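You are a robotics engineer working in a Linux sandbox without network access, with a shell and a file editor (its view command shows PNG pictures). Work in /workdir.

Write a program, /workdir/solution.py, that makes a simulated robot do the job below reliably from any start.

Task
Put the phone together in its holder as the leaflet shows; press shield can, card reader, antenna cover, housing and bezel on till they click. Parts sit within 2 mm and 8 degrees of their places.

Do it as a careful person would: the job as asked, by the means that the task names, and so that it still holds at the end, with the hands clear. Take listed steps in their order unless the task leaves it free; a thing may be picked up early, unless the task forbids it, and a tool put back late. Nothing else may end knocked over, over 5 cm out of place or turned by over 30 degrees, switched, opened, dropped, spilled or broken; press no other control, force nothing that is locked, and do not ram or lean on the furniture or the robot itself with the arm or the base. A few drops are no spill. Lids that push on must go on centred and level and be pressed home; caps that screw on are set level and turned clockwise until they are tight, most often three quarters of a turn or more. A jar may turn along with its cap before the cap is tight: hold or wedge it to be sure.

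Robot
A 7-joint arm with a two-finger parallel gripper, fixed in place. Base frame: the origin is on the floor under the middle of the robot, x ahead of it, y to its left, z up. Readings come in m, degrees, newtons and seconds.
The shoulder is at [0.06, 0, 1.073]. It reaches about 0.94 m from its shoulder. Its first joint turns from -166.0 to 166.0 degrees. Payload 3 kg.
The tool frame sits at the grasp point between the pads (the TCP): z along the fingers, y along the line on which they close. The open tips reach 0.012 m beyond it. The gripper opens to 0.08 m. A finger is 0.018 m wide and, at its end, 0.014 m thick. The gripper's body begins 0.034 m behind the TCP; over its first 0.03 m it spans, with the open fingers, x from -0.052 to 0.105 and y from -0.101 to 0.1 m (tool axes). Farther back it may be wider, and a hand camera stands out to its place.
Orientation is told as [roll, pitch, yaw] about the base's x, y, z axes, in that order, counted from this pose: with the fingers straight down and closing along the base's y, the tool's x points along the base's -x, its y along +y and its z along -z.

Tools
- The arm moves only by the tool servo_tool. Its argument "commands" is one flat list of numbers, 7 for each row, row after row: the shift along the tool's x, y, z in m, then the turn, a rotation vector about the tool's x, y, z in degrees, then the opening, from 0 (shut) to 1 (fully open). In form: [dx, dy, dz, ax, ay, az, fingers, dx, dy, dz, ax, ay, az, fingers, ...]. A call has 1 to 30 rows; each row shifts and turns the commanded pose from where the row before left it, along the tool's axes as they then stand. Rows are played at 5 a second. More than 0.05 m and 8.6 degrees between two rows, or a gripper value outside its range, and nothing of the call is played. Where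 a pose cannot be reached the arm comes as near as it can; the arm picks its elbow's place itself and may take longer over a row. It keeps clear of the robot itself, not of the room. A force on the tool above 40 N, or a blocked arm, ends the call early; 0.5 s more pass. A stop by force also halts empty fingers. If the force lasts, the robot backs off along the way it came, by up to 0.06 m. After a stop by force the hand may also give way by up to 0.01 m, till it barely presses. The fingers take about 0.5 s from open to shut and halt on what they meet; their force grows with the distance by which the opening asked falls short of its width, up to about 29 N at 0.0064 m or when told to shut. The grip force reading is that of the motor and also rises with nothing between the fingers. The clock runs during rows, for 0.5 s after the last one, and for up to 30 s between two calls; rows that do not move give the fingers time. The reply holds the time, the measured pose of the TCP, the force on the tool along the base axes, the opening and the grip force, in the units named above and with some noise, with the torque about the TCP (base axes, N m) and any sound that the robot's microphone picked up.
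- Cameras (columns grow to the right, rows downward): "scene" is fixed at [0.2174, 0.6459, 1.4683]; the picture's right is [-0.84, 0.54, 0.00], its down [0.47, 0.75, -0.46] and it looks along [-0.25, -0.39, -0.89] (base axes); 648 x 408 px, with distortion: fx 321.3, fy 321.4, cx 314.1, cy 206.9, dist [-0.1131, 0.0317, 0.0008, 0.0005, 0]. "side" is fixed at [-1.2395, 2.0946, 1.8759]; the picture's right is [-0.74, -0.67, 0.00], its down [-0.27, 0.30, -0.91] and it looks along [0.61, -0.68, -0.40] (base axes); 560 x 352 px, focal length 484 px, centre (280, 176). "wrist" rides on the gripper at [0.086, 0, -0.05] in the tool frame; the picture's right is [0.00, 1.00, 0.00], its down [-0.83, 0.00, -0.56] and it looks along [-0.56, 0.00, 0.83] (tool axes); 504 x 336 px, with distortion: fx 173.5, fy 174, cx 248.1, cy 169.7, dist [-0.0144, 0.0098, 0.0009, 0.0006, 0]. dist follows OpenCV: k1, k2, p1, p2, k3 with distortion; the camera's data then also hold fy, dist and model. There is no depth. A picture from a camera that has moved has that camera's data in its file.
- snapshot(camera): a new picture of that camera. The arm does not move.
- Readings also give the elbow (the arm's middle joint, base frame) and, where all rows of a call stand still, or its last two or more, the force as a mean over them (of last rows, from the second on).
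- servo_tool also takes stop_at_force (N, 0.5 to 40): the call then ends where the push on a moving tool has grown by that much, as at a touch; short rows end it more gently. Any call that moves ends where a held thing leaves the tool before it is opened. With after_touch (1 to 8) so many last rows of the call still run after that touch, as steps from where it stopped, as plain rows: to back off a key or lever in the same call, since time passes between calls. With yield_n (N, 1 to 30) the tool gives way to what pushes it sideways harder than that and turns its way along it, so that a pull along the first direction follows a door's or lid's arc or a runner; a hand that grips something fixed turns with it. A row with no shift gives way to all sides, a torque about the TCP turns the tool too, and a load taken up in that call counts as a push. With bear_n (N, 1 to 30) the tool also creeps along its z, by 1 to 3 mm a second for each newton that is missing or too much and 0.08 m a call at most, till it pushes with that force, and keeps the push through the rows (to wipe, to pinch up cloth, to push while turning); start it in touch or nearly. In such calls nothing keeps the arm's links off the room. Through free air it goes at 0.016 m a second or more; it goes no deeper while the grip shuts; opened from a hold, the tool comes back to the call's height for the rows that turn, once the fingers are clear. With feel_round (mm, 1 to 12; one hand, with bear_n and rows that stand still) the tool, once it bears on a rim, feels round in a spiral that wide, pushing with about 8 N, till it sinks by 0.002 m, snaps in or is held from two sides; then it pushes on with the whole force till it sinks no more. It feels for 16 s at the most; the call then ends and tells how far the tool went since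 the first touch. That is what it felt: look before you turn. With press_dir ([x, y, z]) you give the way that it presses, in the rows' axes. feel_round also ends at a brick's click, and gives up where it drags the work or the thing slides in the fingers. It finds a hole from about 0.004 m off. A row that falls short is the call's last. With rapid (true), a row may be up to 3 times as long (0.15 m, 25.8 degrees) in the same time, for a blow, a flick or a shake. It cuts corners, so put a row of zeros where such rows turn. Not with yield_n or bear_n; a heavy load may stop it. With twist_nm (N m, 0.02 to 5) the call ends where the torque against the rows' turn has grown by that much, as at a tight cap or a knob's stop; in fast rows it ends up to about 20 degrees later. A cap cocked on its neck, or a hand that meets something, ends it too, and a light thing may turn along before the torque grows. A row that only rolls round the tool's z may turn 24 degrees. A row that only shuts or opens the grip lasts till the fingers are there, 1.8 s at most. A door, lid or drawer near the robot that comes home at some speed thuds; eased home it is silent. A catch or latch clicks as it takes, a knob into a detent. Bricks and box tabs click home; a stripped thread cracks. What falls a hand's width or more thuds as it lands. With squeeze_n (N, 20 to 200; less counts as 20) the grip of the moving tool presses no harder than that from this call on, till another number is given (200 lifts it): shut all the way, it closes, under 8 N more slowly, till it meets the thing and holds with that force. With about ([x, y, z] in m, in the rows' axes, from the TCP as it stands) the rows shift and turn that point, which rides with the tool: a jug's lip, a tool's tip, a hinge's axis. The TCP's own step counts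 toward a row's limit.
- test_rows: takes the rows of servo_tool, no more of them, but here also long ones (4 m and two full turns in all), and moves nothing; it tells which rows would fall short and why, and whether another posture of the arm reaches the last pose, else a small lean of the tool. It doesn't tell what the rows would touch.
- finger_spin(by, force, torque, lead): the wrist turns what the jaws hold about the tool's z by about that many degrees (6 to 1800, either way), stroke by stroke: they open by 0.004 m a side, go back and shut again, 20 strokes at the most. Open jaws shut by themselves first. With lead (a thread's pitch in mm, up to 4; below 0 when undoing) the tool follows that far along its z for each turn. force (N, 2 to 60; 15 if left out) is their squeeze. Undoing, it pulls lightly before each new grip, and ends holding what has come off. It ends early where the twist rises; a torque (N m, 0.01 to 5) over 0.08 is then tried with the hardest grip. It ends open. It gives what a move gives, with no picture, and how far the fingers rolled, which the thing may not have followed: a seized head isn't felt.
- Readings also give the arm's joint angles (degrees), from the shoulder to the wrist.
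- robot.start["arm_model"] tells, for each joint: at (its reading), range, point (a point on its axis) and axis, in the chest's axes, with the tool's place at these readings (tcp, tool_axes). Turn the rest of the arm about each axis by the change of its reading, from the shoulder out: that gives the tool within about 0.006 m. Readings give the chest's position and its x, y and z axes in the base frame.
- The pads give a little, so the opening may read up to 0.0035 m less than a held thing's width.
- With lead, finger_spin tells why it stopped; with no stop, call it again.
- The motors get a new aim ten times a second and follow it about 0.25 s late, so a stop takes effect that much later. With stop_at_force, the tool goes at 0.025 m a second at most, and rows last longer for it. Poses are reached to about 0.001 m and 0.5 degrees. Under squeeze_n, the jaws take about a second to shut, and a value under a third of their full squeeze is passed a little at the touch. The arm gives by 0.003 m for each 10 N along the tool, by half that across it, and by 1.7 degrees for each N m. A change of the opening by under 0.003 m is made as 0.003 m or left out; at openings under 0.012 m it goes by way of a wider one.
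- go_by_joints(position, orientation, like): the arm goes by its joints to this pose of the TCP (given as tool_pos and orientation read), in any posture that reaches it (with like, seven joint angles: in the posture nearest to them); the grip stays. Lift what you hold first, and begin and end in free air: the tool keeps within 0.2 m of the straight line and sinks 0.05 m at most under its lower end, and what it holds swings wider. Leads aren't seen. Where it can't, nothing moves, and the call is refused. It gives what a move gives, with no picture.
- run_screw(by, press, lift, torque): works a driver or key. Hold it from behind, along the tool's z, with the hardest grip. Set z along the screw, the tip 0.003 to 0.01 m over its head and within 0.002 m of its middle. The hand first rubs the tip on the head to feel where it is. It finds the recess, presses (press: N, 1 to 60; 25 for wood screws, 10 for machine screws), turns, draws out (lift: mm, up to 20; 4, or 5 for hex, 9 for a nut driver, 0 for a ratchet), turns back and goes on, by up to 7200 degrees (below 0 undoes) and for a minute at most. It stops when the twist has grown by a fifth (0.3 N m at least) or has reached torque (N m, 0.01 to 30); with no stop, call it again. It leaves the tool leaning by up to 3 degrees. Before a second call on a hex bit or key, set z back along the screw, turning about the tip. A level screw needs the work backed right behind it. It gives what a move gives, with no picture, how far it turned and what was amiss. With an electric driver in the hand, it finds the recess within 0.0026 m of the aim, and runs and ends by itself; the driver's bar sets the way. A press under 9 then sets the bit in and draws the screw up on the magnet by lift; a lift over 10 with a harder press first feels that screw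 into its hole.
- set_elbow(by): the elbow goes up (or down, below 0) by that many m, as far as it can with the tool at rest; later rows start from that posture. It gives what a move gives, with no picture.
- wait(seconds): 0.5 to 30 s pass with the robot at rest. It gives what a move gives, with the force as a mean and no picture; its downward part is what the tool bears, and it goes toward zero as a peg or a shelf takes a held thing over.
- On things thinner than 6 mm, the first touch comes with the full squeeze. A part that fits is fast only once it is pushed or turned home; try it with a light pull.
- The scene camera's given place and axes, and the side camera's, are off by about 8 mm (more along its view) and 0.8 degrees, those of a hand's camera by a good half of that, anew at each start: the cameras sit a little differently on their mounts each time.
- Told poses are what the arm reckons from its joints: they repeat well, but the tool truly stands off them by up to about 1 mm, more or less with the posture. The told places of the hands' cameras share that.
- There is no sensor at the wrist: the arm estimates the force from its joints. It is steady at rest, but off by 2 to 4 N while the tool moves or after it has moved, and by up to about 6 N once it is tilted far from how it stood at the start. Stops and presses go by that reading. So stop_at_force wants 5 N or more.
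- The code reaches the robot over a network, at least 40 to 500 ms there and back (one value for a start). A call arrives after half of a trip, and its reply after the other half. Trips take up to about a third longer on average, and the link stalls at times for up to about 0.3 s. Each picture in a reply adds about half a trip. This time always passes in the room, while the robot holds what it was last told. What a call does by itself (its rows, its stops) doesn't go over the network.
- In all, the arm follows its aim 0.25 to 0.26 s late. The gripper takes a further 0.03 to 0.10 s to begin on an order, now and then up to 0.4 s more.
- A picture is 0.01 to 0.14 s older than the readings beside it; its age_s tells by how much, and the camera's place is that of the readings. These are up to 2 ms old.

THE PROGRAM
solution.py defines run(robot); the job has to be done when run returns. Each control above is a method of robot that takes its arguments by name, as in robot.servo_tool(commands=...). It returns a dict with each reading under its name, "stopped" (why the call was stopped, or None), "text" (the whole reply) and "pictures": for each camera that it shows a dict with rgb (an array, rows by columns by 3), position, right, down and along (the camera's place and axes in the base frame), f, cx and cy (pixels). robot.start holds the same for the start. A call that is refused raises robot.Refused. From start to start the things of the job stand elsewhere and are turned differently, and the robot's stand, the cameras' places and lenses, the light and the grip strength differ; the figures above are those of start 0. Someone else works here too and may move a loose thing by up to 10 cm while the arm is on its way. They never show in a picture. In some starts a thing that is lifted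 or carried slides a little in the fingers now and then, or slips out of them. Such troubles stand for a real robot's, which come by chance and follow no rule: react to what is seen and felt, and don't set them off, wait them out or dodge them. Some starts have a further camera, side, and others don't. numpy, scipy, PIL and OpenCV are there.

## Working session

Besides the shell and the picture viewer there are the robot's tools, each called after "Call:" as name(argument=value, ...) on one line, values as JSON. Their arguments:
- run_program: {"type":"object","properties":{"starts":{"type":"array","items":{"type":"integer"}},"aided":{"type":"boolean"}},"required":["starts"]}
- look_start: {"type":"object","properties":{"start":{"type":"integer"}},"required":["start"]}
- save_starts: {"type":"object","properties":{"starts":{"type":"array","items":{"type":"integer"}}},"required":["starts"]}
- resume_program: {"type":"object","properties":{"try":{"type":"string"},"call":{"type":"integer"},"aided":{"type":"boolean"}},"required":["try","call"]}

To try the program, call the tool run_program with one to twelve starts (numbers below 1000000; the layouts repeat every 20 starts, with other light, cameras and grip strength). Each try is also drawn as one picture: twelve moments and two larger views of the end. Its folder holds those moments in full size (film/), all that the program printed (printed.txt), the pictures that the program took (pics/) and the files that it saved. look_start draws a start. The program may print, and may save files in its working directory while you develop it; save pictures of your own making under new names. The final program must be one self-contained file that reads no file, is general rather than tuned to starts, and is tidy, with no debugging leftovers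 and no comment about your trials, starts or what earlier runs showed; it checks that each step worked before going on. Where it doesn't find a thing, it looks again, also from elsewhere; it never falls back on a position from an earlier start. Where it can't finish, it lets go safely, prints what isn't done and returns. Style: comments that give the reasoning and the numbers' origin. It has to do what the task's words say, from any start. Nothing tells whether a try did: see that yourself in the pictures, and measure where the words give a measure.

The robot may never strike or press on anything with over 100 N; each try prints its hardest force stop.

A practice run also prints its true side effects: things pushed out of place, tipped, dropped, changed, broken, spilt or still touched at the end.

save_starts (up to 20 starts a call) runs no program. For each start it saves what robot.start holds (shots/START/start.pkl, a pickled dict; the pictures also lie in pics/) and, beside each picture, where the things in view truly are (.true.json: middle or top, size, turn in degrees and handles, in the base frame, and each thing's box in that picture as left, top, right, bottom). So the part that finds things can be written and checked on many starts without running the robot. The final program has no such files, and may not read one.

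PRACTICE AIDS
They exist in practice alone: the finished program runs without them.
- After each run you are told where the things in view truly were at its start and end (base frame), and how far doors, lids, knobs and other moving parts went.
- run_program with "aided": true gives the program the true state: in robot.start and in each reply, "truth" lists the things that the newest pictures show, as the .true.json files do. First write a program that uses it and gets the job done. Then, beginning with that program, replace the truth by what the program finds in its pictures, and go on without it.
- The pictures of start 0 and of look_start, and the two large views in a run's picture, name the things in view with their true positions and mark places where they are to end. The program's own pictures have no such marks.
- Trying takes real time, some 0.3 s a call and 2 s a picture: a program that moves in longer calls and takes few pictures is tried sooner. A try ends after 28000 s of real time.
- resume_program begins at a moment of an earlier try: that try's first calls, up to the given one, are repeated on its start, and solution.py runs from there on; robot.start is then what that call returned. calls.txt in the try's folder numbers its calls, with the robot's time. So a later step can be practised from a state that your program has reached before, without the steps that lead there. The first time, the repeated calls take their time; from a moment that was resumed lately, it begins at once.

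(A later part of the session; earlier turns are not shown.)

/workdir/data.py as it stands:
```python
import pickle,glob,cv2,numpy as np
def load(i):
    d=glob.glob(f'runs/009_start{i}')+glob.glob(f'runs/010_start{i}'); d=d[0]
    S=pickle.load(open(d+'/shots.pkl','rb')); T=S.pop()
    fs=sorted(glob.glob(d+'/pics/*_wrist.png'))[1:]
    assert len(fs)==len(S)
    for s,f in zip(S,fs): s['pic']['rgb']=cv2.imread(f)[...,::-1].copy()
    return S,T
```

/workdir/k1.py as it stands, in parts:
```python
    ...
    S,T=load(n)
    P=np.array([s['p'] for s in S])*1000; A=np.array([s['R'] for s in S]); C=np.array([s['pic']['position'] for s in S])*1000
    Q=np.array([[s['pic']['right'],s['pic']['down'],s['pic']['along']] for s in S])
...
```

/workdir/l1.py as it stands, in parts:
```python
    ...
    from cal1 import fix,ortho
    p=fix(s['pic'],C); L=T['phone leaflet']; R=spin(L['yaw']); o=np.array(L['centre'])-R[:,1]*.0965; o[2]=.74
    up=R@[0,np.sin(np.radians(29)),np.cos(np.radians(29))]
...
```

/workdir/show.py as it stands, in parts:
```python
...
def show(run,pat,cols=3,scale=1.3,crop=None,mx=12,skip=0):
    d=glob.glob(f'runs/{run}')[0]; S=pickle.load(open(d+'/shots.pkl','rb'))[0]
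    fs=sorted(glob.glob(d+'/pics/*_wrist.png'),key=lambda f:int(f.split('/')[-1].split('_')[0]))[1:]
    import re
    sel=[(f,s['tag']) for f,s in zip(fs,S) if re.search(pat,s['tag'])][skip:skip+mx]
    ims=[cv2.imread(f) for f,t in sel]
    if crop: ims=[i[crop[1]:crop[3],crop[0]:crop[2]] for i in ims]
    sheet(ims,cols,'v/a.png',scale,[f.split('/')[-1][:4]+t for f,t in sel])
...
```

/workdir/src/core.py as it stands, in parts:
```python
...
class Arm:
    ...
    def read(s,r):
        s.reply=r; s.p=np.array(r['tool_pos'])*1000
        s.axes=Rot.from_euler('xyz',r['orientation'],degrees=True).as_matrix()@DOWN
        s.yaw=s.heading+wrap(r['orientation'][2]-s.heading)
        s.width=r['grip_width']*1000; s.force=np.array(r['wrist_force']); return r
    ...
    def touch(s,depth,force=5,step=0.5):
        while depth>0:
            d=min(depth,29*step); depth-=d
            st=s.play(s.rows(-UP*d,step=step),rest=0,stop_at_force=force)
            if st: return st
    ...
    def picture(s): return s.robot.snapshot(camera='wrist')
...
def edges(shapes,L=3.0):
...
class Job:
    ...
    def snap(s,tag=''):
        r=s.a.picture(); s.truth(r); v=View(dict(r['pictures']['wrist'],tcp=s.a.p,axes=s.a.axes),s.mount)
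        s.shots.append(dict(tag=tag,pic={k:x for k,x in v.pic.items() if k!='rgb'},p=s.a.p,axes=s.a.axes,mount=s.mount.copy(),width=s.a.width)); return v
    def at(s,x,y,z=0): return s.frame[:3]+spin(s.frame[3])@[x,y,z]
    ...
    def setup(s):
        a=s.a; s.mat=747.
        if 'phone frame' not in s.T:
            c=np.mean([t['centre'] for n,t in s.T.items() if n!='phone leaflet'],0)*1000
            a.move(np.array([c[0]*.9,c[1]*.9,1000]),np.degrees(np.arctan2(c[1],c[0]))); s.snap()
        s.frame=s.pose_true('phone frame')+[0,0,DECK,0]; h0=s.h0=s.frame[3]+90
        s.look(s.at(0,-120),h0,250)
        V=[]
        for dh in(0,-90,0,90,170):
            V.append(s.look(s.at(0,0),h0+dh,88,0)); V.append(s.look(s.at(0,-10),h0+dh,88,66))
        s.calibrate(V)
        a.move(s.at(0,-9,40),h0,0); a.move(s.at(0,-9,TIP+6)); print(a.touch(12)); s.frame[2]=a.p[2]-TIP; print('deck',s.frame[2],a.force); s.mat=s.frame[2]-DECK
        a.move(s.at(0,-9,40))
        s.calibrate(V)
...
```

View /workdir/v/a.png

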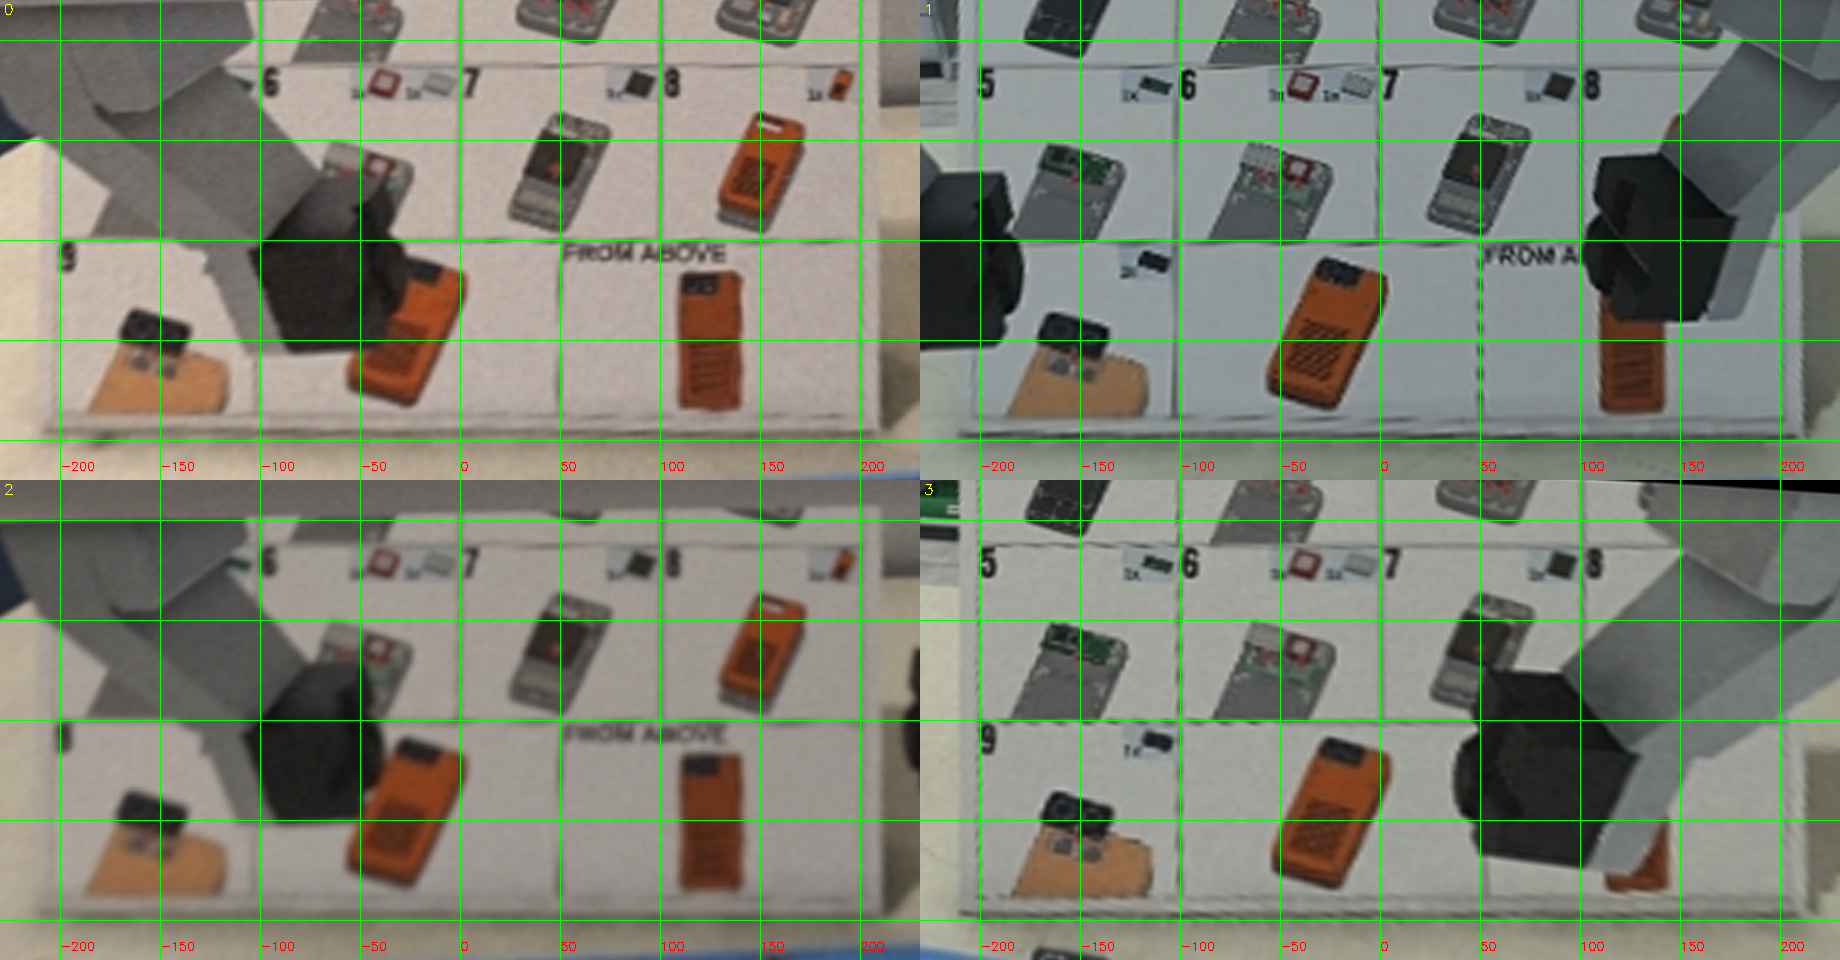

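```bash
cd /workdir/src && cat > a_head.py <<'E'
"""Assemble the phone in its holder, step by step as the leaflet shows.

The hand camera is calibrated on the phone frame's gold dots, the loose parts are
found by their outlines and markings, and each is gripped, lowered by touch into
its place, checked and, where the task says so, pressed till it clicks.

Units are mm, degrees and newtons. A pose is (x, y, z of the underside, yaw).
"""
import itertools
from dataclasses import dataclass

import cv2
import numpy as np
from scipy.optimize import least_squares
from scipy.spatial.transform import Rotation

UP = np.array([0.0, 0.0, 1.0])
DOWN = np.diag([-1.0, 1.0, -1.0])  # the tool's axes at roll = pitch = yaw = 0

# ---------------------------------------------------------------- the things
# Sizes were measured in rectified pictures of the hand camera, heights by touch.
# They are given in the phone frame's axes: origin in its middle, y to the cameras.
MAT, MAT_THICKNESS = (460, 240), 7
PLATE, PLATE_TOP = (96, 176), 18  # the holder's base plate, centred on the mat
DECK = 27.0  # the floor of the frame's pockets, above the mat
PHONE, PHONE_TOP = (60, 130), 43  # the finished phone, above the mat
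GOLD_DOTS = np.array([[x, y, DECK] for x in (-25.6, 25.6) for y in (19, -37)])

SILVER, WHITE, GREY, BLACK = (170, 172, 175), (225, 225, 222), (85, 85, 88), (38, 38, 42)
GOLD, ORANGE, RED = (195, 150, 45), (220, 110, 45), (185, 45, 45)
GREEN, BLUE, NAVY = (40, 110, 65), (50, 95, 180), (25, 30, 60)


@dataclass(frozen=True)
class Patch:
    """A level rectangle with rounded corners, or a disc, seen on top of a thing."""
    x: float
    y: float
    width: float
    length: float
    z: float
    colour: tuple = GREY
    radius: float = 0.6


def disc(x, diameter, z, colour):
    return Patch(x, 0, diameter, diameter, z, colour, diameter / 2)


@dataclass(frozen=True)
class Part:
    name: str
    patches: tuple  # the outline first, then the markings from below upward
    period: int  # it looks the same after a turn by this much
    seat: tuple  # its middle in the frame, and its underside above the deck
    axis: int  # the fingers close along its x (0) or y (1): there they have room at the seat
    tip: float  # fingertips above its underside: just clear of the ribs round its seat
    shifts: tuple = (0,)  # where the fingers may sit along its other axis, best first
    clicks: bool = False

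    @property
    def size(self):
        return np.array([self.patches[0].width, self.patches[0].length])

    @property
    def height(self):
        return max(patch.z for patch in self.patches)


PARTS = (
    Part("small camera", (Patch(0, 0, 11, 11, 5.9, GOLD), disc(0, 8, 8, BLACK)),
         90, (-1.2, 52.5, 0), 1, 2.6, (0, 2.5, -2.5)),
    Part("main camera", (Patch(0, 0, 14, 14, 5.8, SILVER), disc(0, 10.4, 8, BLACK)),
         90, (-16.5, 52.5, 0), 1, 2.6, (0, -2.5)),
    Part("earpiece", (Patch(0, 0, 16, 10, 6, WHITE), Patch(0, 0, 11.6, 5.6, 6, GREY)),
         180, (15.6, 52.5, 0), 1, 2.6, (0, 3)),
    Part("charging port", (Patch(0, 0, 12, 18, 5, BLUE), Patch(0, -5, 9, 8, 5, SILVER),
                           Patch(0, 5.2, 7.2, 3.2, 5, GOLD)),
         360, (4.6, -48.5, 0), 1, 2.3, (0, 3, -3)),
    Part("loudspeaker", (Patch(0, 0, 20, 18, 5.5, BLACK), Patch(0, 0, 15.3, 12.3, 5.5, SILVER)),
         180, (-14, -48.5, 0), 1, 2.5, (0, -3)),
    Part("haptic motor", (Patch(0, 0, 9, 18, 5.5, ORANGE), Patch(0, 0, 5.2, 12, 5.5, SILVER)),
         180, (17.7, -48.5, 0), 1, 2.5, (3.5,)),
    Part("antenna cover", (Patch(0, 0, 48, 18, 4, GREY),
                           Patch(-10.8, 4.2, 18.4, 1.4, 4, GOLD), Patch(10.8, -4.2, 18.4, 1.4, 4, GOLD),
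                           Patch(-10.9, -4.2, 14, 1.4, 4, GOLD), Patch(10.9, 4.2, 14, 1.4, 4, GOLD)),
         180, (0, -48.5, 5.5), 1, 0.8, (0, 5, -5), True),
    Part("main board", (Patch(0, 0, 50, 22, 3.6, GREEN), Patch(-10, 0, 23.4, 15.6, 6.2, SILVER, 1.5),
                        Patch(-13, 0, 11.8, 11.8, 6.2, BLACK), Patch(-2.6, 0, 5.8, 8.8, 6.2, BLACK)),
         360, (0, 31.5, 0), 0, 1.2, (0, -3)),
    Part("shield can", (Patch(0, 0, 27, 19, 4.4, SILVER),),
         180, (-10, 31.5, 3.8), 0, 1.1, (0, -3), True),
    Part("card reader", (Patch(0, 0, 16, 17, 4.2, RED), Patch(0, 0, 11.4, 12.4, 4.2, SILVER)),
         180, (14.5, 31.5, 3.8), 1, 1.1, (0, 2.5), True),
    Part("pouch battery", (Patch(0, 0, 48, 52, 7.5, BLACK), Patch(0, 21.2, 44.2, 6, 7.5, GOLD),
                           Patch(0, -15.5, 27, 7.8, 7.5, WHITE)),
         360, (0, -9, 0), 0, 2.8, (0, 6, -6)),
    Part("back housing", (Patch(0, 0, 60, 130, 14, ORANGE, 10), Patch(-8.5, 52.5, 29.5, 14.3, 14, NAVY)),
         360, (0, 0, -2.3), 0, 3.0, (0, 10, -10), True),
    Part("camera bezel", (Patch(0, 0, 35, 20, 5.6, BLACK, 4),
                          disc(-7.3, 13, 5.6, SILVER), disc(-7.3, 10.8, 5.6, NAVY),
                          disc(7.7, 9.6, 5.6, SILVER), disc(7.7, 7.6, 5.6, NAVY)),
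         360, (-8.5, 52.5, 10.3), 1, 1.4, (0, 5, -5), True),
)

# The mat, the plate and the frame's two big pockets (painted 1 mm inside their ribs).
HOLDER = (Patch(0, 0, *MAT, 0, radius=15), Patch(0, 0, *PLATE, PLATE_TOP, radius=6),
          Patch(0, 31.5, 48, 20, DECK), Patch(0, -9, 46, 50, DECK))

# The leaflet is 420 wide and leans back; its orange drawings of the phone are given as
# (x, distance up the sheet, half width, half length, slant) from the middle of its foot.
LEAFLET_HALF_WIDTH, LEAFLET_LEAN = 210, 29
LEAFLET_DRAWINGS = ((-27, 49, 17, 31, -25), (125, 44, 15, 29, 0), (151, 133, 13, 25, -22),
                    (-150, 25, 30, 12, 0))


# ---------------------------------------------------------------- geometry
def spin(degrees):
    """The turn about the vertical."""
    c, s = np.cos(np.radians(degrees)), np.sin(np.radians(degrees))
    return np.array([[c, -s, 0], [s, c, 0], [0, 0, 1.0]])


def wrap(degrees, period=360):
    return (degrees + period / 2) % period - period / 2


def placed(points, poses):
    """A thing's own points in the base frame; with many poses, one set for each."""
    points, poses = np.asarray(points, float), np.asarray(poses, float)
    poses = poses.reshape(poses.shape[:-1] + (1,) * (points.ndim - 1) + (4,))
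    c, s = np.cos(np.radians(poses[..., 3])), np.sin(np.radians(poses[..., 3]))
    x, y, z = np.moveaxis(points, -1, 0)
    return np.stack([c * x - s * y, s * x + c * y, z + 0 * c], -1) + poses[..., :3]


def local(points, pose):
    """Points of the base frame in a thing's own axes."""
    return (points - pose[:3]) @ spin(pose[3])


def lattice(*ranges):
    return np.stack(np.meshgrid(*ranges, indexing="ij"), -1).reshape(-1, len(ranges))


E
cat > b_vision.py <<'E'
# ---------------------------------------------------------------- pictures
class View:
    """A picture together with the place and axes of its camera."""

    def __init__(self, picture):
        self.picture = picture
        self.rgb = picture["rgb"].astype(np.float32)
        smooth = cv2.GaussianBlur(self.rgb, (0, 0), 0.6)
        self.du, self.dv = cv2.Scharr(smooth, -1, 1, 0) / 32, cv2.Scharr(smooth, -1, 0, 1) / 32
        self.position = np.array(picture["position"]) * 1000
        self.axes = np.array([picture["right"], picture["down"], picture["along"]], float)
        self.last_row = len(self.rgb) - 2

    def project(self, points):
        """Pixels (column, row), by OpenCV's lens model."""
        lens = self.picture
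        x, y, depth = np.moveaxis((points - self.position) @ self.axes.T, -1, 0)
        # Far outside the picture the model folds back, so such rays are held at its rim.
        x, y = (np.clip(a / np.maximum(depth, 1e-3), -1.7, 1.7) for a in (x, y))
        k1, k2, p1, p2, k3 = lens.get("dist", np.zeros(5))
        r2 = x * x + y * y
        gain = 1 + r2 * (k1 + r2 * (k2 + r2 * k3))
        u = x * gain + 2 * p1 * x * y + p2 * (r2 + 2 * x * x)
        v = y * gain + 2 * p2 * x * y + p1 * (r2 + 2 * y * y)
        return np.stack([u * lens["f"] + lens["cx"], v * lens.get("fy", lens["f"]) + lens["cy"]], -1)

    def shows(self, points):
        u, v = np.moveaxis(self.project(points), -1, 0)
        return (u > 1) & (u < self.rgb.shape[1] - 2) & (v > 1) & (v < self.last_row)

    def sample(self, image, points):
        """An image of this view's size, read where the points appear."""
        pixels = self.project(points).astype(np.float32)
        values = cv2.remap(image, pixels.reshape(len(pixels), -1, 2), None, cv2.INTER_CUBIC)
        return values.reshape(pixels.shape[:-1] + image.shape[2:])

    def sharpness(self, points):
        """Pixels per mm of a level surface at these points (root of the area's scale)."""
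        rays = points - self.position
        depth = np.maximum(rays @ self.axes[2], 1)
        return self.picture["f"] * np.sqrt(np.abs(rays[..., 2]) / depth ** 3)


class HandView(View):
    """A picture of the hand camera, placed from the tool's readings.

    The camera's own told place is offset against the told TCP, and it is the TCP
    that has to get there. The mount is 3 shifts and 3 turns off the nominal one.
    """
    PLACE = np.array([86.0, 0, -50])
    AXES = np.array([[0, 1, 0], [-0.829, 0, -0.5592], [-0.5592, 0, 0.829]])
    FINGER_EDGE = np.array([11.0, 0, 14])  # tool axes: 2 mm outside the tips' near edge

    def __init__(self, picture, tcp, tool_axes, mount):
        super().__init__(picture)
        self.tcp, self.tool_axes = tcp, tool_axes
        self.remount(mount)

    def remount(self, mount):
        self.position = self.tcp + self.tool_axes @ (self.PLACE + mount[:3])
        self.axes = Rotation.from_rotvec(mount[3:6], degrees=True).as_matrix() @ self.AXES @ self.tool_axes.T
        self.last_row = self.project(self.tcp + self.tool_axes @ self.FINGER_EDGE)[1]
        return self

    def gold_dot(self, point, reach):
        """The pixel of the gold dot (2.5 across) within reach of this point, or None."""
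        u, v = self.project(point).astype(int)
        scale = self.sharpness(point)
        half = int(reach * scale) + 2
        if min(u, v) < half or u + half >= self.rgb.shape[1] or v > self.last_row - 3:
            return None
        red, green, blue = np.moveaxis(self.rgb[v - half:v + half + 1, u - half:u + half + 1], -1, 0)
        yellow = (red + green) / 2 - blue
        yellow -= np.median(yellow)
        smooth = cv2.GaussianBlur(yellow, (0, 0), 1)
        if smooth.max() < 8:  # twice what grain gives on the grey frame
            return None
        rows, columns = np.indices(yellow.shape)
        row, column = np.unravel_index(smooth.argmax(), smooth.shape)
        weight = np.clip(yellow - smooth.max() / 4, 0, None)
        weight *= np.hypot(rows - row, columns - column) < 2 * scale + 2
        return np.array([u + (weight * columns).sum() / weight.sum(), v + (weight * rows).sum() / weight.sum()]) - half


def outline(patches, piece=3.0):
    """The patches' edges as short pieces of four points each, and their directions."""
    along = (np.arange(4) + 0.5) / 4
    points, directions = [], []
    for patch in patches:
        if patch.radius * 2 == patch.width:
            angle = np.pi / 4 * (np.arange(8)[:, None] + along)
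            way = np.stack([np.cos(angle), np.sin(angle), 0 * angle], -1)
            points.append(way * patch.radius + (patch.x, patch.y, patch.z))
            directions.append(np.cross(UP, way))
            continue
        for side in range(4):
            span, across = (patch.width, patch.length)[::-1 if side % 2 else 1]
            span -= 2 * patch.radius
            if span < 2:
                continue
            count = max(1, round(span / piece))
            run = ((np.arange(count)[:, None, None] + along[:, None]) / count - 0.5) * span
            way, inward = spin(90 * side).T[:2]
            points.append(run * way - inward * across / 2 + (patch.x, patch.y, patch.z))
            directions.append(np.broadcast_to(way, points[-1].shape))
    return np.concatenate(points), np.concatenate(directions)


def edge_score(view, edges, poses):
    """How well the picture's edges follow these, for each of some nearby poses.

    The colour step across each piece counts with either sign, as glare can turn it
    round, and by its logarithm, so that one hard shadow cannot outvote faint edges.
    """
    points, directions = edges
    middle = poses.mean(0)
    way = view.project(placed(points + directions / 10, middle)) - view.project(placed(points, middle))
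    way /= np.linalg.norm(way, axis=-1, keepdims=True) + 1e-9
    spots = placed(points, poses)
    step = view.sample(view.du, spots) * way[..., 1:] - view.sample(view.dv, spots) * way[..., :1]
    return np.log1p(np.linalg.norm(step.mean(-2), axis=-1) / 4).mean(-1)


def climb(score, pose, reach, step, rounds=4):
    """The best pose within reach: tried all over in steps, then in ever finer ones."""
    pose, reach, step = (np.array(a, float) for a in (pose, reach, step))
    for _ in range(rounds):
        tries = pose + lattice(*(np.arange(-n, n + 1) * s for n, s in zip(np.round(reach / step), step)))
        scores = np.concatenate([score(some) for some in np.array_split(tries, len(tries) // 400 + 1)])
        pose, reach, step = tries[scores.argmax()], step * (reach > 0), step / 2
    return pose, scores.max()


def fit_edges(views, edges, pose, reach, turn, rise=0):
    """The pose near this one at which the edges fit best, and their score."""
    pixel = 1 / max(view.sharpness(pose[:3]) for view in views)  # an edge's peak is about this wide
    radius = np.abs(edges[0][..., :2]).max()
    return climb(lambda poses: np.mean([edge_score(view, edges, poses) for view in views], 0), pose,
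                 (reach, reach, rise, turn), (pixel, pixel, 2 * pixel, min(3, np.degrees(pixel / radius))))


def find_mat(views):
    """The mat's rough pose, from where the pictures show its blue; None if they don't."""
    cell = 12.0
    xs = np.arange(-1100, 1101, cell)
    ring = lattice(*[np.arange(-25, 26) * cell] * 2, [0])
    masks = []
    for view in views:
        red, green, blue = np.moveaxis(view.rgb, -1, 0)
        # The mat has (B - R) / (B + R) near 0.45; the room's dark blue is much dimmer.
        masks.append(np.float32((blue - red > 0.22 * (blue + red)) & (green > red) & (blue > 50)))
    best, pose = 0, None
    for z in np.arange(600, 961, 15.0):  # from a low table to a high bench
        points = lattice(xs, xs, [z]).reshape(len(xs), len(xs), 3)
        votes = sum((view.sample(mask, points) - 0.3) * view.shows(points) for view, mask in zip(views, masks))
        for yaw in range(0, 180, 6):
            own = np.abs(ring @ spin(yaw))[:, :2] * 2
            on_mat, near, on_plate = ((own < size).all(1) for size in (MAT, np.add(MAT, 80), PLATE))
            kernel = 2.0 * on_mat - near - 2.0 * on_plate
            fit = cv2.filter2D(votes.astype(np.float32), -1, kernel.reshape(51, 51) / on_mat.sum())
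            if fit.max() > best:
                best, pose = fit.max(), np.r_[points.reshape(-1, 3)[fit.argmax()], yaw]
    return pose, best


def find_leaflet(views, mat):
    """The pose of the leaflet's foot beyond the mat, and how well its drawings show."""
    rim = np.array([[x, y, 0] for x in (-1, 0, 1) for y in (-1, -0.5, 0, 0.5, 1) if max(abs(x), abs(y)) == 1])
    inside, outside = (np.concatenate([(rim * (w + grow, h + grow, 0)) @ spin(slant).T + (x, y, 0)
                                       for x, y, w, h, slant in LEAFLET_DRAWINGS]) for grow in (-5, 6))
    tilt = Rotation.from_euler("x", 90 - LEAFLET_LEAN, degrees=True)
    inside, outside = tilt.apply(inside), tilt.apply(outside)
    masks = [np.float32(view.rgb[..., 0] > 1.6 * view.rgb[..., 2] + 10) for view in views]

    def in_base(poses):
        return np.c_[placed(poses[:, :3], mat), poses[:, 3] + mat[3]]

    def score(poses):
        return np.mean([view.sample(mask, placed(inside, in_base(poses)))
                        - view.sample(mask, placed(outside, in_base(poses)))
                        for view, mask in zip(views, masks)], (0, 2))

    pose, fit = climb(score, (0, 220, -MAT_THICKNESS, 0), (250, 110, 0, 25), (8, 8, 1, 3), 3)
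    return in_base(pose[None])[0], fit


def calibrate(views, mount, frame):
    """Mount and frame pose that explain the gold dots in all views; and the fit's quality.

    Views from several headings tell the two apart. The frame's height is taken as given.
    """
    def dots(x):
        return placed(GOLD_DOTS, (x[6], x[7], frame[2], x[8]))

    def misses(x):
        return np.concatenate([view.remount(x).project(dots(x)[i]) - pixel for view, i, pixel in seen])

    x = np.r_[mount, frame[[0, 1, 3]]]
    for reach in (12, 4):
        seen = [(view, i, view.remount(x).gold_dot(dot, reach)) for view in views for i, dot in enumerate(dots(x))]
        seen = [sighting for sighting in seen if sighting[2] is not None]
        if len(seen) < 12:
            return mount, frame, 0
        x = least_squares(misses, x, loss="soft_l1", f_scale=0.3).x
    good = (np.hypot(*misses(x).reshape(-1, 2).T) < 1).sum()
    return x[:6], np.array([x[6], x[7], frame[2], x[8]]), good


E
cd .. && cat > t1.py <<'E'
import time,pickle,sys
exec(open('src/a_head.py').read()+open('src/b_vision.py').read())
from data import load
np.set_printoptions(suppress=True,linewidth=200,precision=1)
out={}
for n in range(20):
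    S,T=load(n); st=pickle.load(open(f'shots/{n}/start.pkl','rb')); t0=time.time()
    f=T['phone frame']; true=np.r_[np.array(f['centre'][:2])*1000,747,f['yaw']]
    V=[View(p) for k,p in st['pictures'].items() if k!='side']
    def d(p): e=p-true; e[3]=wrap(e[3],180); return e
    pose,b=find_mat(V); s1=(d(pose),round(b,2)); t1=time.time()
    hv=lambda s,m=np.zeros(6):HandView(s['pic'],s['p']*1000,s['R'],m)
    O=[hv(s) for s in S if s['tag']=='over']
    pose,b=find_mat(O+V[:1]); s2=(d(pose),round(b,2))
    pose[3]=true[3]+d(pose)[3]
    E=outline(HOLDER,20)
    sc=lambda poses:edge_score(O[0],E,poses)
    t2=time.time(); pose,b=climb(sc,pose,(18,18,20,6),(3,3,5,1)); s3=(d(pose),round(b,2)); t3=time.time()
    C=[hv(s) for s in S if s['tag']=='cal']
    m,fr,g=calibrate(C,np.zeros(6),pose); fr[2]=747.2
    m,fr,g2=calibrate(C,m,fr)
    O[0].remount(m); O[0].last_row=330
    L,lb=find_leaflet(O,fr); l=T['phone leaflet']; lt=np.r_[(np.array(l['centre'])*1000-spin(l['yaw'])[:,1]*96.5)[:2],740,l['yaw']]
    print(n,*s1,*s2,*s3,g,g2,m[:3],d(fr),'leaf',local(L[:3],lt)[:2],round(L[3]-lt[3],1),round(lb,2),np.array([t1-t0,t3-t2]))
    out[n]=(m,fr)
pickle.dump(out,open('cal20b.pkl','wb'))
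E
python3 t1.py
```

```text
0 [ 18. -10.   3.   3.] 1.04 [  6. -10.   3.   3.] 1.02 [ 3.   1.2 -0.1  0.5] 1.93 23 23 [ 1.8 -1.4 -0.9] [-0.8 -0.6  0.2  0.1] leaf [-1.   0.4] -0.9 0.99 [2.1 2.7]
1 [-7. -8. 18.  3.] 0.81 [-7. -8.  3. -3.] 1.04 [-7.   0.6 -3.2  0.1] 2.19 24 24 [-2.6 -2.3  0.1] [ 0.3 -0.1  0.2  0. ] leaf [4.5 5.4] 4.0 0.52 [1.8 2.4]
2 [-3.  4. 18.  0.] 1.05 [-3.  4.  3.  0.] 1.07 [-0.4 -0.9  1.8  0.1] 2.12 24 24 [ 0.9 -1.   2.1] [ 0.3 -0.7  0.2 -0.1] leaf [4.5 4.8] 1.7 0.64 [1.8 2.1]
3 [-3. -4.  3.  0.] 1.1 [-3. -4.  3.  0.] 1.1 [-1.1 -5.9 -3.9  0.4] 1.96 22 22 [-1.9  5.1 -4.4] [ 0.  -0.   0.2  0. ] leaf [4.5 1.3] 0.5 0.52 [1.7 2.4]
4 [  9.   2. -12.   3.] 1.03 [-3.  2.  3.  3.] 1.09 [ 3.   3.5 -3.9  0.1] 2.3 24 22 [ 6.7 -2.9 -3.8] [-0.1 -0.8  0.2  0.1] leaf [2.3 1.3] 2.1 0.96 [1.9 2.1]
5 [-5.  4.  3. -3.] 1.02 [-5.  4.  3. -3.] 1.08 [ 0.2 -2.8 -2.   0.1] 2.23 24 24 [-1.2  0.4 -1.7] [-0.7 -0.   0.2  0.1] leaf [ 2.2 -1.4] 0.6 0.98 [2.1 2.8]
6 [  6.   5. -12.   3.] 0.89 [ 6. -7.  3.  3.] 1.17 [-4.5 -4.8  8.6  0.1] 1.98 21 20 [-4.2  1.2  9.9] [-0.3 -0.2  0.2 -0. ] leaf [5.1 2.7] 2.2 0.9 [1.7 2.5]
7 [-4. -8.  3. -3.] 1.03 [-4. -8.  3. -3.] 1.03 [ 0.1  4.  -6.4  0.4] 2.24 26 22 [ 4.9 -0.6 -5.8] [-1.4  0.6  0.2 -0. ] leaf [2.3 2.3] 1.5 0.66 [1.9 2.2]
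8 [-3.  2.  3.  3.] 1.05 [-3.  2.  3.  3.] 1.06 [ 0.8 -2.9  3.   0.2] 1.77 23 23 [1.1 0.6 4.1] [ 0.5 -0.6  0.2  0.1] leaf [ 2.5 -0. ] 2.6 1.03 [1.8 2.2]
9 [  6.   4. -12.   3.] 0.87 [-6.  4.  3. -3.] 1.07 [ 1.5 -3.9 -0.1 -0.2] 2.12 24 24 [-1.1  4.7 -0.2] [ 0.4 -0.4  0.2  0. ] leaf [-1.2 -0.3] 0.0 0.61 [1.6 2. ]
10 [  6.   1. -12.  -3.] 0.76 [  6.   1. -12.   3.] 1.02 [-3.8 -3.1 -3.9 -0.2] 2.18 24 24 [-2.9 -0.6 -3.6] [-0.6 -0.6  0.2 -0. ] leaf [-0.1  0.4] 2.0 0.91 [1.7 2.1]
11 [  9.   3. -12.   3.] 0.95 [-3.  3.  3. -3.] 1.07 [-3.8  1.1 -3.9  0.1] 2.29 26 24 [ 0.1 -2.9 -3.1] [-0.2 -0.2  0.2 -0. ] leaf [ 2.  -1.6] -0.5 0.6 [1.7 2.3]
12 [  5. -10.   3.   3.] 1.06 [  5. -10.   3.   3.] 1.05 [ 5.8 -4.8  4.9 -0.1] 2.15 24 26 [2.6 5.5 5.6] [ 0.1 -0.3  0.2 -0. ] leaf [1.2 4.5] 1.0 1.01 [1.8 2.3]
13 [ -1. -10.   3.   3.] 0.99 [-1.  2.  3.  3.] 1.0 [ 5.4  4.2 -9.5  0.4] 2.11 29 23 [ 7.5  0.8 -9.1] [ 0.1  0.2  0.2 -0. ] leaf [-0.3  3.9] 1.0 0.77 [1.7 2.2]
14 [ -6.  -8. -12.   3.] 0.93 [-6. -8.  3.  3.] 0.98 [-3.   2.9 -9.5  0. ] 1.92 30 24 [ 4.3 -4.3 -7.5] [ 0.   0.7  0.2 -0. ] leaf [-0.4  4.7] 1.5 1.01 [1.8 2.1]
15 [  5. -10.   3.   3.] 0.89 [  5. -10.   3.   3.] 1.1 [-1.8 -3.2  4.9 -0.1] 2.21 24 24 [-1.  -1.5  5.6] [-0.1 -0.5  0.2  0. ] leaf [-0.4  0.8] 2.0 0.94 [1.7 2.1]
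16 [  8.   1. -12.   3.] 0.95 [-4.  1.  3.  3.] 1.0 [ 2.4 -1.2  3.6 -0.4] 2.22 24 24 [-0.1  0.8  2.5] [ 0.3 -0.1  0.2  0. ] leaf [ 0.4 -2.2] 0.0 0.65 [1.7 2.3]
17 [7. 2. 3. 3.] 1.08 [-5.  2.  3.  3.] 1.12 [-4.2  2.   1.1  0.9] 2.21 24 24 [-1.  -2.5  1.3] [0.6 0.4 0.2 0. ] leaf [-0.2 -2.5] 0.8 0.55 [1.7 2.2]
18 [  6.  -8. -12.   3.] 0.85 [ 6. -8.  3.  3.] 1.04 [ 5.2  0.6 -0.1  0. ] 2.04 24 24 [ 2.9  1.3 -1.1] [-0.5  1.2  0.2 -0. ] leaf [-1.9 -0.6] -0.0 0.62 [2.  2.2]
19 [ 18.   1. -12.   3.] 0.93 [ 18.   1. -12.   3.] 1.1 [ 7.5  1.8 -7.   0.1] 2.23 30 24 [ 8.2  2.6 -6.5] [-0.3 -0.   0.2  0. ] leaf [-0.6 -0. ] 0.8 0.94 [1.7 2.3]
```

```bash
cd /workdir && cat > t2.py <<'E'
import time,pickle,sys
exec(open('src/a_head.py').read()+open('src/b_vision.py').read())
from data import load
np.set_printoptions(suppress=True,linewidth=200,precision=2)
CAL=pickle.load(open('cal20b.pkl','rb'))
def paint(patches,step):
    o=patches[0]; g=lattice(np.arange(-o.width/2+step/2,o.width/2,step),np.arange(-o.length/2+step/2,o.length/2,step))
    idx=np.full(len(g),-1); 
    for i,p in enumerate(patches):
        q=np.abs(g-(p.x,p.y))-(p.width/2-p.radius,p.length/2-p.radius)
        d=np.linalg.norm(np.maximum(q,0),axis=1)+np.minimum(q.max(1),0)-p.radius
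        idx[d<0.5]=-1; idx[d<-0.45]=i
    g=g[idx>=0]; idx=idx[idx>=0]
    return np.c_[g,[patches[i].z for i in idx]],idx
R={p.name:[] for p in PARTS}; poses={}
for n in range(20):
    S,T=load(n); m,fr=CAL[n]
    V=[HandView(s['pic'],s['p']*1000,s['R'],m) for s in S]
    white=np.median(V[[s['tag'] for s in S].index('over')].sample(V[[s['tag'] for s in S].index('over')].rgb,placed(lattice(np.arange(-20,21,4.),np.arange(-30,12,4.),[DECK])[None],fr))[0],0)
    for p in PARTS:
        t=T[p.name]; pose=np.array([t['centre'][0]*1000,t['centre'][1]*1000,fr[2],t['yaw']]); E=outline(p.patches)
        vs=[v for v,s in zip(V,S) if s['tag'] in('survey','cal') and v.shows(placed(E[0],pose)).all()]
        vs=sorted(vs,key=lambda v:-v.sharpness(pose[:3]))[:3]
        if not vs: print(n,p.name,'unseen'); continue
        q,sc=fit_edges(vs,E,pose,1,2); poses[n,p.name]=q
        P,idx=paint(p.patches,.5)
        for v in vs:
            c=v.sample(v.rgb,placed(P[None],q))[0]
            R[p.name].append([np.median(c[idx==i],0)/white*white.mean() if (idx==i).any() else np.zeros(3) for i in range(len(p.patches))])
    print(n,white)
for p in PARTS:
    a=np.array(R[p.name])
    for i in range(a.shape[1]): print(p.name,i,p.patches[i].colour,np.median(a[:,i],0).round(),np.percentile(a[:,i].mean(1),[2,15,85,98]).round())
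E
python3 t2.py
```

```text
0 [62.28 60.77 60.76]
1 [71.96 68.38 68.32]
2 [60.62 61.93 65.98]
3 [58.07 62.57 66.2 ]
4 [76.17 79.42 84.29]
5 [74.22 71.7  74.26]
6 [55.53 60.49 66.85]
7 [77.03 78.6  83.63]
8 [46.3  46.12 45.84]
9 [53.09 59.12 65.59]
10 [63.1  64.27 64.98]
11 [75.47 73.96 75.05]
12 [59.83 63.17 69.55]
13 [65.66 68.99 71.12]
14 [61.7  61.27 63.91]
15 [70.59 67.6  67.1 ]
16 [62.51 59.33 61.95]
17 [64.54 67.97 71.85]
18 [62.68 57.96 56.72]
19 [60.56 61.73 65.05]
small camera 0 (195, 150, 45) [90. 73. 40.] [ 42.  50. 122. 220.]
small camera 1 (38, 38, 42) [36. 37. 43.] [19. 26. 59. 76.]
main camera 0 (170, 172, 175) [100. 103. 100.] [ 66.  80. 157. 252.]
main camera 1 (38, 38, 42) [38. 40. 49.] [26. 31. 60. 95.]
earpiece 0 (225, 225, 222) [183. 179. 171.] [ 80. 121. 216. 246.]
earpiece 1 (85, 85, 88) [85. 84. 82.] [ 36.  50. 102. 178.]
charging port 0 (50, 95, 180) [ 44.  71. 112.] [ 39.  49. 101. 119.]
charging port 1 (170, 172, 175) [115. 113. 108.] [ 81.  96. 187. 247.]
charging port 2 (195, 150, 45) [112.  91.  56.] [ 59.  74. 127. 205.]
loudspeaker 0 (38, 38, 42) [36. 38. 40.] [21. 29. 53. 84.]
loudspeaker 1 (170, 172, 175) [107. 105. 103.] [ 54.  70. 130. 155.]
haptic motor 0 (220, 110, 45) [104.  60.  40.] [ 45.  60. 100. 179.]
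haptic motor 1 (170, 172, 175) [120. 113. 106.] [ 79.  95. 156. 242.]
antenna cover 0 (85, 85, 88) [91. 88. 87.] [ 65.  76. 120. 147.]
antenna cover 1 (195, 150, 45) [169. 148. 109.] [ 86. 114. 163. 178.]
antenna cover 2 (195, 150, 45) [171. 149. 109.] [ 94. 115. 164. 178.]
antenna cover 3 (195, 150, 45) [171. 148. 110.] [ 73. 115. 163. 181.]
antenna cover 4 (195, 150, 45) [172. 150. 109.] [ 97. 113. 162. 179.]
main board 0 (40, 110, 65) [40. 93. 63.] [ 36.  52. 164. 226.]
main board 1 (170, 172, 175) [146. 149. 142.] [ 86. 103. 248. 256.]
main board 2 (38, 38, 42) [57. 56. 55.] [ 24.  38.  99. 122.]
main board 3 (38, 38, 42) [55. 54. 52.] [ 24.  38.  99. 134.]
shield can 0 (170, 172, 175) [115. 113. 106.] [ 82.  88. 140. 231.]
card reader 0 (185, 45, 45) [138.  49.  46.] [ 41.  57. 103. 153.]
card reader 1 (170, 172, 175) [121. 112. 104.] [ 76.  97. 168. 255.]
pouch battery 0 (38, 38, 42) [68. 68. 66.] [35. 44. 83. 92.]
pouch battery 1 (195, 150, 45) [181. 147.  67.] [ 93. 112. 152. 166.]
pouch battery 2 (225, 225, 222) [169. 167. 162.] [117. 149. 186. 197.]
back housing 0 (220, 110, 45) [213. 110.  44.] [ 92. 108. 139. 155.]
back housing 1 (25, 30, 60) [37. 19. 11.] [12. 17. 41. 53.]
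camera bezel 0 (38, 38, 42) [40. 40. 40.] [25. 32. 52. 72.]
camera bezel 1 (170, 172, 175) [90. 90. 88.] [ 52.  63. 124. 180.]
camera bezel 2 (25, 30, 60) [31. 33. 45.] [26. 29. 45. 47.]
camera bezel 3 (170, 172, 175) [93. 92. 92.] [ 51.  68. 121. 184.]
camera bezel 4 (25, 30, 60) [31. 33. 42.] [23. 29. 44. 49.]
```

```bash
cd /workdir/src && python3 - <<'E'
s=open('a_head.py').read()
a=s.index("SILVER, WHITE"); b=s.index("@dataclass")
s=s[:a]+'''# Typical colours in the hand camera; only their differences within a part count.
SILVER, WHITE, GREY, BLACK = (125, 124, 120), (185, 182, 176), (85, 85, 85), (42, 42, 44)
GOLD, ORANGE, RED = (140, 115, 55), (160, 84, 42), (138, 49, 46)
GREEN, BLUE, NAVY = (40, 93, 63), (44, 75, 125), (31, 32, 42)


'''+s[b:]
open('a_head.py','w').write(s)
E
cat > b_survey.py <<'E'
def swatches(patches):
    """Points spread over the patches and the mat round them; their colours and weights."""
    body = patches[0]
    patches = (Patch(0, 0, body.width + 5, body.length + 5, body.z, BLUE),) + patches
    step = max(0.6, body.length / 40)
    points = lattice(*(np.arange(-n, n + 1) * step for n in (patches[0].width // (2 * step),
                                                             patches[0].length // (2 * step))))
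    owner = np.full(len(points), -1)
    for i, patch in enumerate(patches):
        beyond = np.abs(points - (patch.x, patch.y)) - (patch.width / 2, patch.length / 2) + patch.radius
        distance = np.hypot(*np.maximum(beyond, 0).T) + np.minimum(beyond.max(1), 0) - patch.radius
        owner[distance < 0.5] = -1  # blurred with the neighbour
        owner[distance < -0.4] = i
    points, owner = points[owner >= 0], owner[owner >= 0]
    weights = np.where(owner == 0, 0.5, 1) / np.bincount(owner)[owner]
    return (np.c_[points, [patches[i].z for i in owner]], np.array([patches[i].colour for i in owner], float),
            weights / weights.sum())


def colour_score(view, swatch, pose):
    """Correlation of seen and known colours: blind to shade (a factor) and glare (an offset)."""
    points, known, weights = swatch
    seen = view.sample(view.rgb, placed(points[None], pose))[0]
    seen, known = ((c - (weights @ c).mean()) * np.sqrt(weights)[:, None] for c in (seen, known))
    return (seen * known).sum() / (np.linalg.norm(seen) * np.linalg.norm(known) + 1e-9)


class Survey:
    """Several views of the mat and its surroundings, in which to search for parts."""
    XS, YS = np.arange(-320, 321.0), np.arange(-200, 181.0)  # the mat and 60 to 90 mm round it

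    def __init__(self, views, frame):
        self.views, self.frame, self.levels = views, frame, {}

    def visible(self, view, points):
        """Which of these points, in the frame's axes, the view shows past the holder."""
        eye = local(view.position, self.frame)
        clear = view.shows(placed(points, self.frame))
        for size, top in ((PLATE, PLATE_TOP), (PHONE, PHONE_TOP)):
            for z in (points[..., 2:], top):
                passing = points + (eye - points) * (z - points[..., 2:]) / (eye[2] - points[..., 2:])
                clear &= (np.abs(passing[..., :2]) * 2 > size).any(-1)
        return clear

    def level(self, z):
        """A map of the edges at this height: strength times (cos, sin) of twice their angle."""
        if z not in self.levels:
            points = lattice(self.XS, self.YS, [z]).reshape(len(self.XS), len(self.YS), 3)
            spots = placed(points, self.frame)
            total, weights = 0, 1e-3
            for view in self.views:
                above = view.sample(view.rgb, spots)
                dx, dy = cv2.Scharr(above, -1, 0, 1) / 32, cv2.Scharr(above, -1, 1, 0) / 32
                power = (dx * dx + dy * dy).sum(-1) + 1e-6
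                edges = np.stack([(dx * dx - dy * dy).sum(-1), 2 * (dx * dy).sum(-1)], -1)
                weight = view.sharpness(spots) ** 4 * self.visible(view, points)
                total = total + edges * (weight * np.log1p(np.sqrt(power) / 4) / power)[..., None]
                weights = weights + weight
            self.levels[z] = (total / weights[..., None]).astype(np.float32)
        return self.levels[z]

    def peaks(self, part, count):
        """The poses at which the part's edges match the map best."""
        points, directions = (a.reshape(-1, 3) for a in outline(part.patches))
        radius = int(np.hypot(*part.size) / 2) + 2
        edges = np.pad(self.level(round(np.median(points[:, 2]) / 2) * 2), ((radius,) * 2, (radius,) * 2, (0, 0)))
        best, yaws = np.zeros((2, len(self.XS), len(self.YS)), np.float32)
        # The step moves the far corner by 1.4 mm.
        for yaw in np.linspace(0, part.period, int(part.period * radius / 80), endpoint=False):
            angle = 2 * (np.arctan2(directions[:, 1], directions[:, 0]) + np.radians(yaw + 90))
            cells = np.round(points @ spin(yaw).T).astype(int) + radius
            kernel = np.zeros((2 * radius + 1, 2 * radius + 1, 2), np.float32)
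            np.add.at(kernel, (cells[:, 0], cells[:, 1]), np.c_[np.cos(angle), np.sin(angle)] / len(points))
            match = cv2.matchTemplate(edges, kernel, cv2.TM_CCORR)
            yaws[match > best] = yaw
            best = np.maximum(best, match)
        for _ in range(count):
            i, j = np.unravel_index(best.argmax(), best.shape)
            yield np.r_[placed((self.XS[i], self.YS[j], 0), self.frame), self.frame[3] + yaws[i, j]]
            cv2.circle(best, (int(j), int(i)), 6, 0, -1)

    def judge(self, part, pose, reach=1.2, turn=3):
        """The part's best pose near this one, and how much it looks like the part there."""
        edges, swatch = outline(part.patches), swatches(part.patches)
        spots = local(placed(edges[0], pose), self.frame)
        share = [self.visible(view, spots).mean() ** 4 * view.sharpness(pose[:3]) for view in self.views]
        views = [self.views[i] for i in np.argsort(share)[::-1][:3] if share[i] > 0.6 * max(share)]
        if not views:
            return pose, 0, 0
        turns = range(0, part.period, 90)
        fits = [fit_edges(views, edges, pose + (0, 0, 0, quarter), reach, turn) for quarter in turns]
        rated = [(pose, sharp, np.mean([colour_score(view, swatch, pose) for view in views])) for pose, sharp in fits]
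        return max(rated, key=lambda r: r[1] + r[2])


E
cd .. && cat > t3.py <<'E'
import time,pickle,sys
exec(open('src/a_head.py').read()+open('src/b_vision.py').read()+open('src/b_survey.py').read())
from data import load
np.set_printoptions(suppress=True,linewidth=200,precision=2)
CAL=pickle.load(open('cal20b.pkl','rb')); out={}
for n in eval(sys.argv[1]):
    S,T=load(n); m,fr=CAL[n]; t0=time.time()
    V=[HandView(s['pic'],s['p']*1000,s['R'],m) for s in S if s['tag']=='survey']
    sv=Survey(V,fr)
    for p in PARTS:
        t=T[p.name]; true=np.array([t['centre'][0]*1000,t['centre'][1]*1000,fr[2],t['yaw']])
        c=[sv.judge(p,q) for q in sv.peaks(p,5)]
        out[n,p.name]=(true,c,p.period)
    print(n,time.time()-t0,flush=True)
pickle.dump(out,open(f'sv{sys.argv[2]}.pkl','wb'))
E
export OMP_NUM_THREADS=1 OPENBLAS_NUM_THREADS=1; (python3 t3.py 'range(10)' 0 & python3 t3.py 'range(10,20)' 1; wait) | tr '\n' ';'
cat > t4.py <<'E'
import pickle,numpy as np
np.set_printoptions(suppress=True,linewidth=200,precision=2)
D={**pickle.load(open('sv0.pkl','rb')),**pickle.load(open('sv1.pkl','rb'))}
names=list(dict.fromkeys(k[1] for k in D))
for nm in names:
    tr=[];fa=[];miss=[];rank=[]
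    for n in range(20):
        true,c,per=D[n,nm]; ok=[np.hypot(*(q[:2]-true[:2]))<2.5 and abs((q[3]-true[3]+per/2)%per-per/2)<6 for q,e,k in c]
        if not any(ok): miss.append((n,[(round(e,2),round(k,2),round(float(np.hypot(*(q[:2]-true[:2]))))) for q,e,k in c[:1]])); continue
        i=ok.index(True); rank.append(i); tr.append(c[i][1:]); f=[x[1:] for x,o in zip(c,ok) if not o and np.hypot(*(x[0][:2]-true[:2]))>3]
        fa.append(max(f,key=lambda x:x[0]*x[1]))
    tr=np.array(tr);fa=np.array(fa)
    print('%-14s'%nm,'rank',max(rank),'true min',tr.min(0),'prod',np.sort(tr.prod(1))[:3],'false prod',np.sort(fa.prod(1))[-3:],'ratio',np.sort(tr.prod(1)/np.maximum(fa.prod(1),.01))[:3],miss)
E
echo; python3 t4.py
```

```text
10 38.125062227249146;0 39.069823026657104;11 40.55720376968384;1 40.22477173805237;12 39.33125591278076;2 42.421207666397095;13 41.000359296798706;3 40.06693077087402;4 39.10189175605774;14 42.192949533462524;15 41.195507764816284;5 41.92999577522278;16 40.612671852111816;6 43.11681008338928;17 39.13068461418152;7 37.46106457710266;18 35.61770534515381;8 36.43798518180847;19 37.07326531410217;9 35.55016350746155;
small camera   rank 2 true min [1.56 0.39] prod [0.8  0.92 0.96] false prod [0.91 0.93 1.13] ratio [1.21 1.21 1.27] [(6, [(np.float64(2.51), np.float64(0.43), 340)])]
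main camera    rank 1 true min [1.92 0.57] prod [1.4  1.5  1.56] false prod [1.14 1.15 1.21] ratio [1.29 1.43 1.46] [(7, [(np.float64(2.36), np.float64(0.44), 322)])]
earpiece       rank 0 true min [2.06 0.6 ] prod [1.25 2.   2.11] false prod [1.69 1.7  1.82] ratio [0.86 1.33 1.48] [(9, [(np.float64(2.26), np.float64(0.67), 231)])]
charging port  rank 1 true min [1.62 0.51] prod [1.26 1.3  1.34] false prod [0.76 0.84 0.84] ratio [1.76 1.9  2.01] []
loudspeaker    rank 1 true min [1.65 0.67] prod [1.26 1.5  1.52] false prod [1.24 1.27 1.71] ratio [1.18 1.35 1.51] []
haptic motor   rank 2 true min [1.7  0.49] prod [0.92 1.16 1.36] false prod [0.89 0.89 0.94] ratio [1.09 1.6  1.69] []
antenna cover  rank 0 true min [1.49 0.63] prod [1.11 1.15 1.16] false prod [0.69 0.69 0.76] ratio [1.82 1.87 2.11] [(7, [(np.float64(1.94), np.float64(0.7), 3)])]
main board     rank 0 true min [1.77 0.73] prod [1.43 1.5  1.55] false prod [0.9  0.91 0.91] ratio [2.07 2.12 2.14] []
shield can     rank 1 true min [1.69 0.24] prod [0.44 0.58 1.  ] false prod [0.78 0.81 0.88] ratio [0.73 0.81 1.42] []
card reader    rank 1 true min [1.88 0.62] prod [1.21 1.24 1.28] false prod [0.92 0.94 0.94] ratio [1.68 1.69 1.77] []
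pouch battery  rank 0 true min [2.08 0.69] prod [1.67 1.7  1.71] false prod [1.2  1.28 1.31] ratio [1.37 1.46 1.5 ] []
back housing   rank 0 true min [2.23 0.83] prod [1.99 2.   2.01] false prod [1.34 1.47 1.6 ] ratio [1.45 1.54 1.55] []
camera bezel   rank 0 true min [1.54 0.58] prod [0.97 0.99 1.18] false prod [0.81 0.86 1.04] ratio [2.   2.05 2.1 ] []
```

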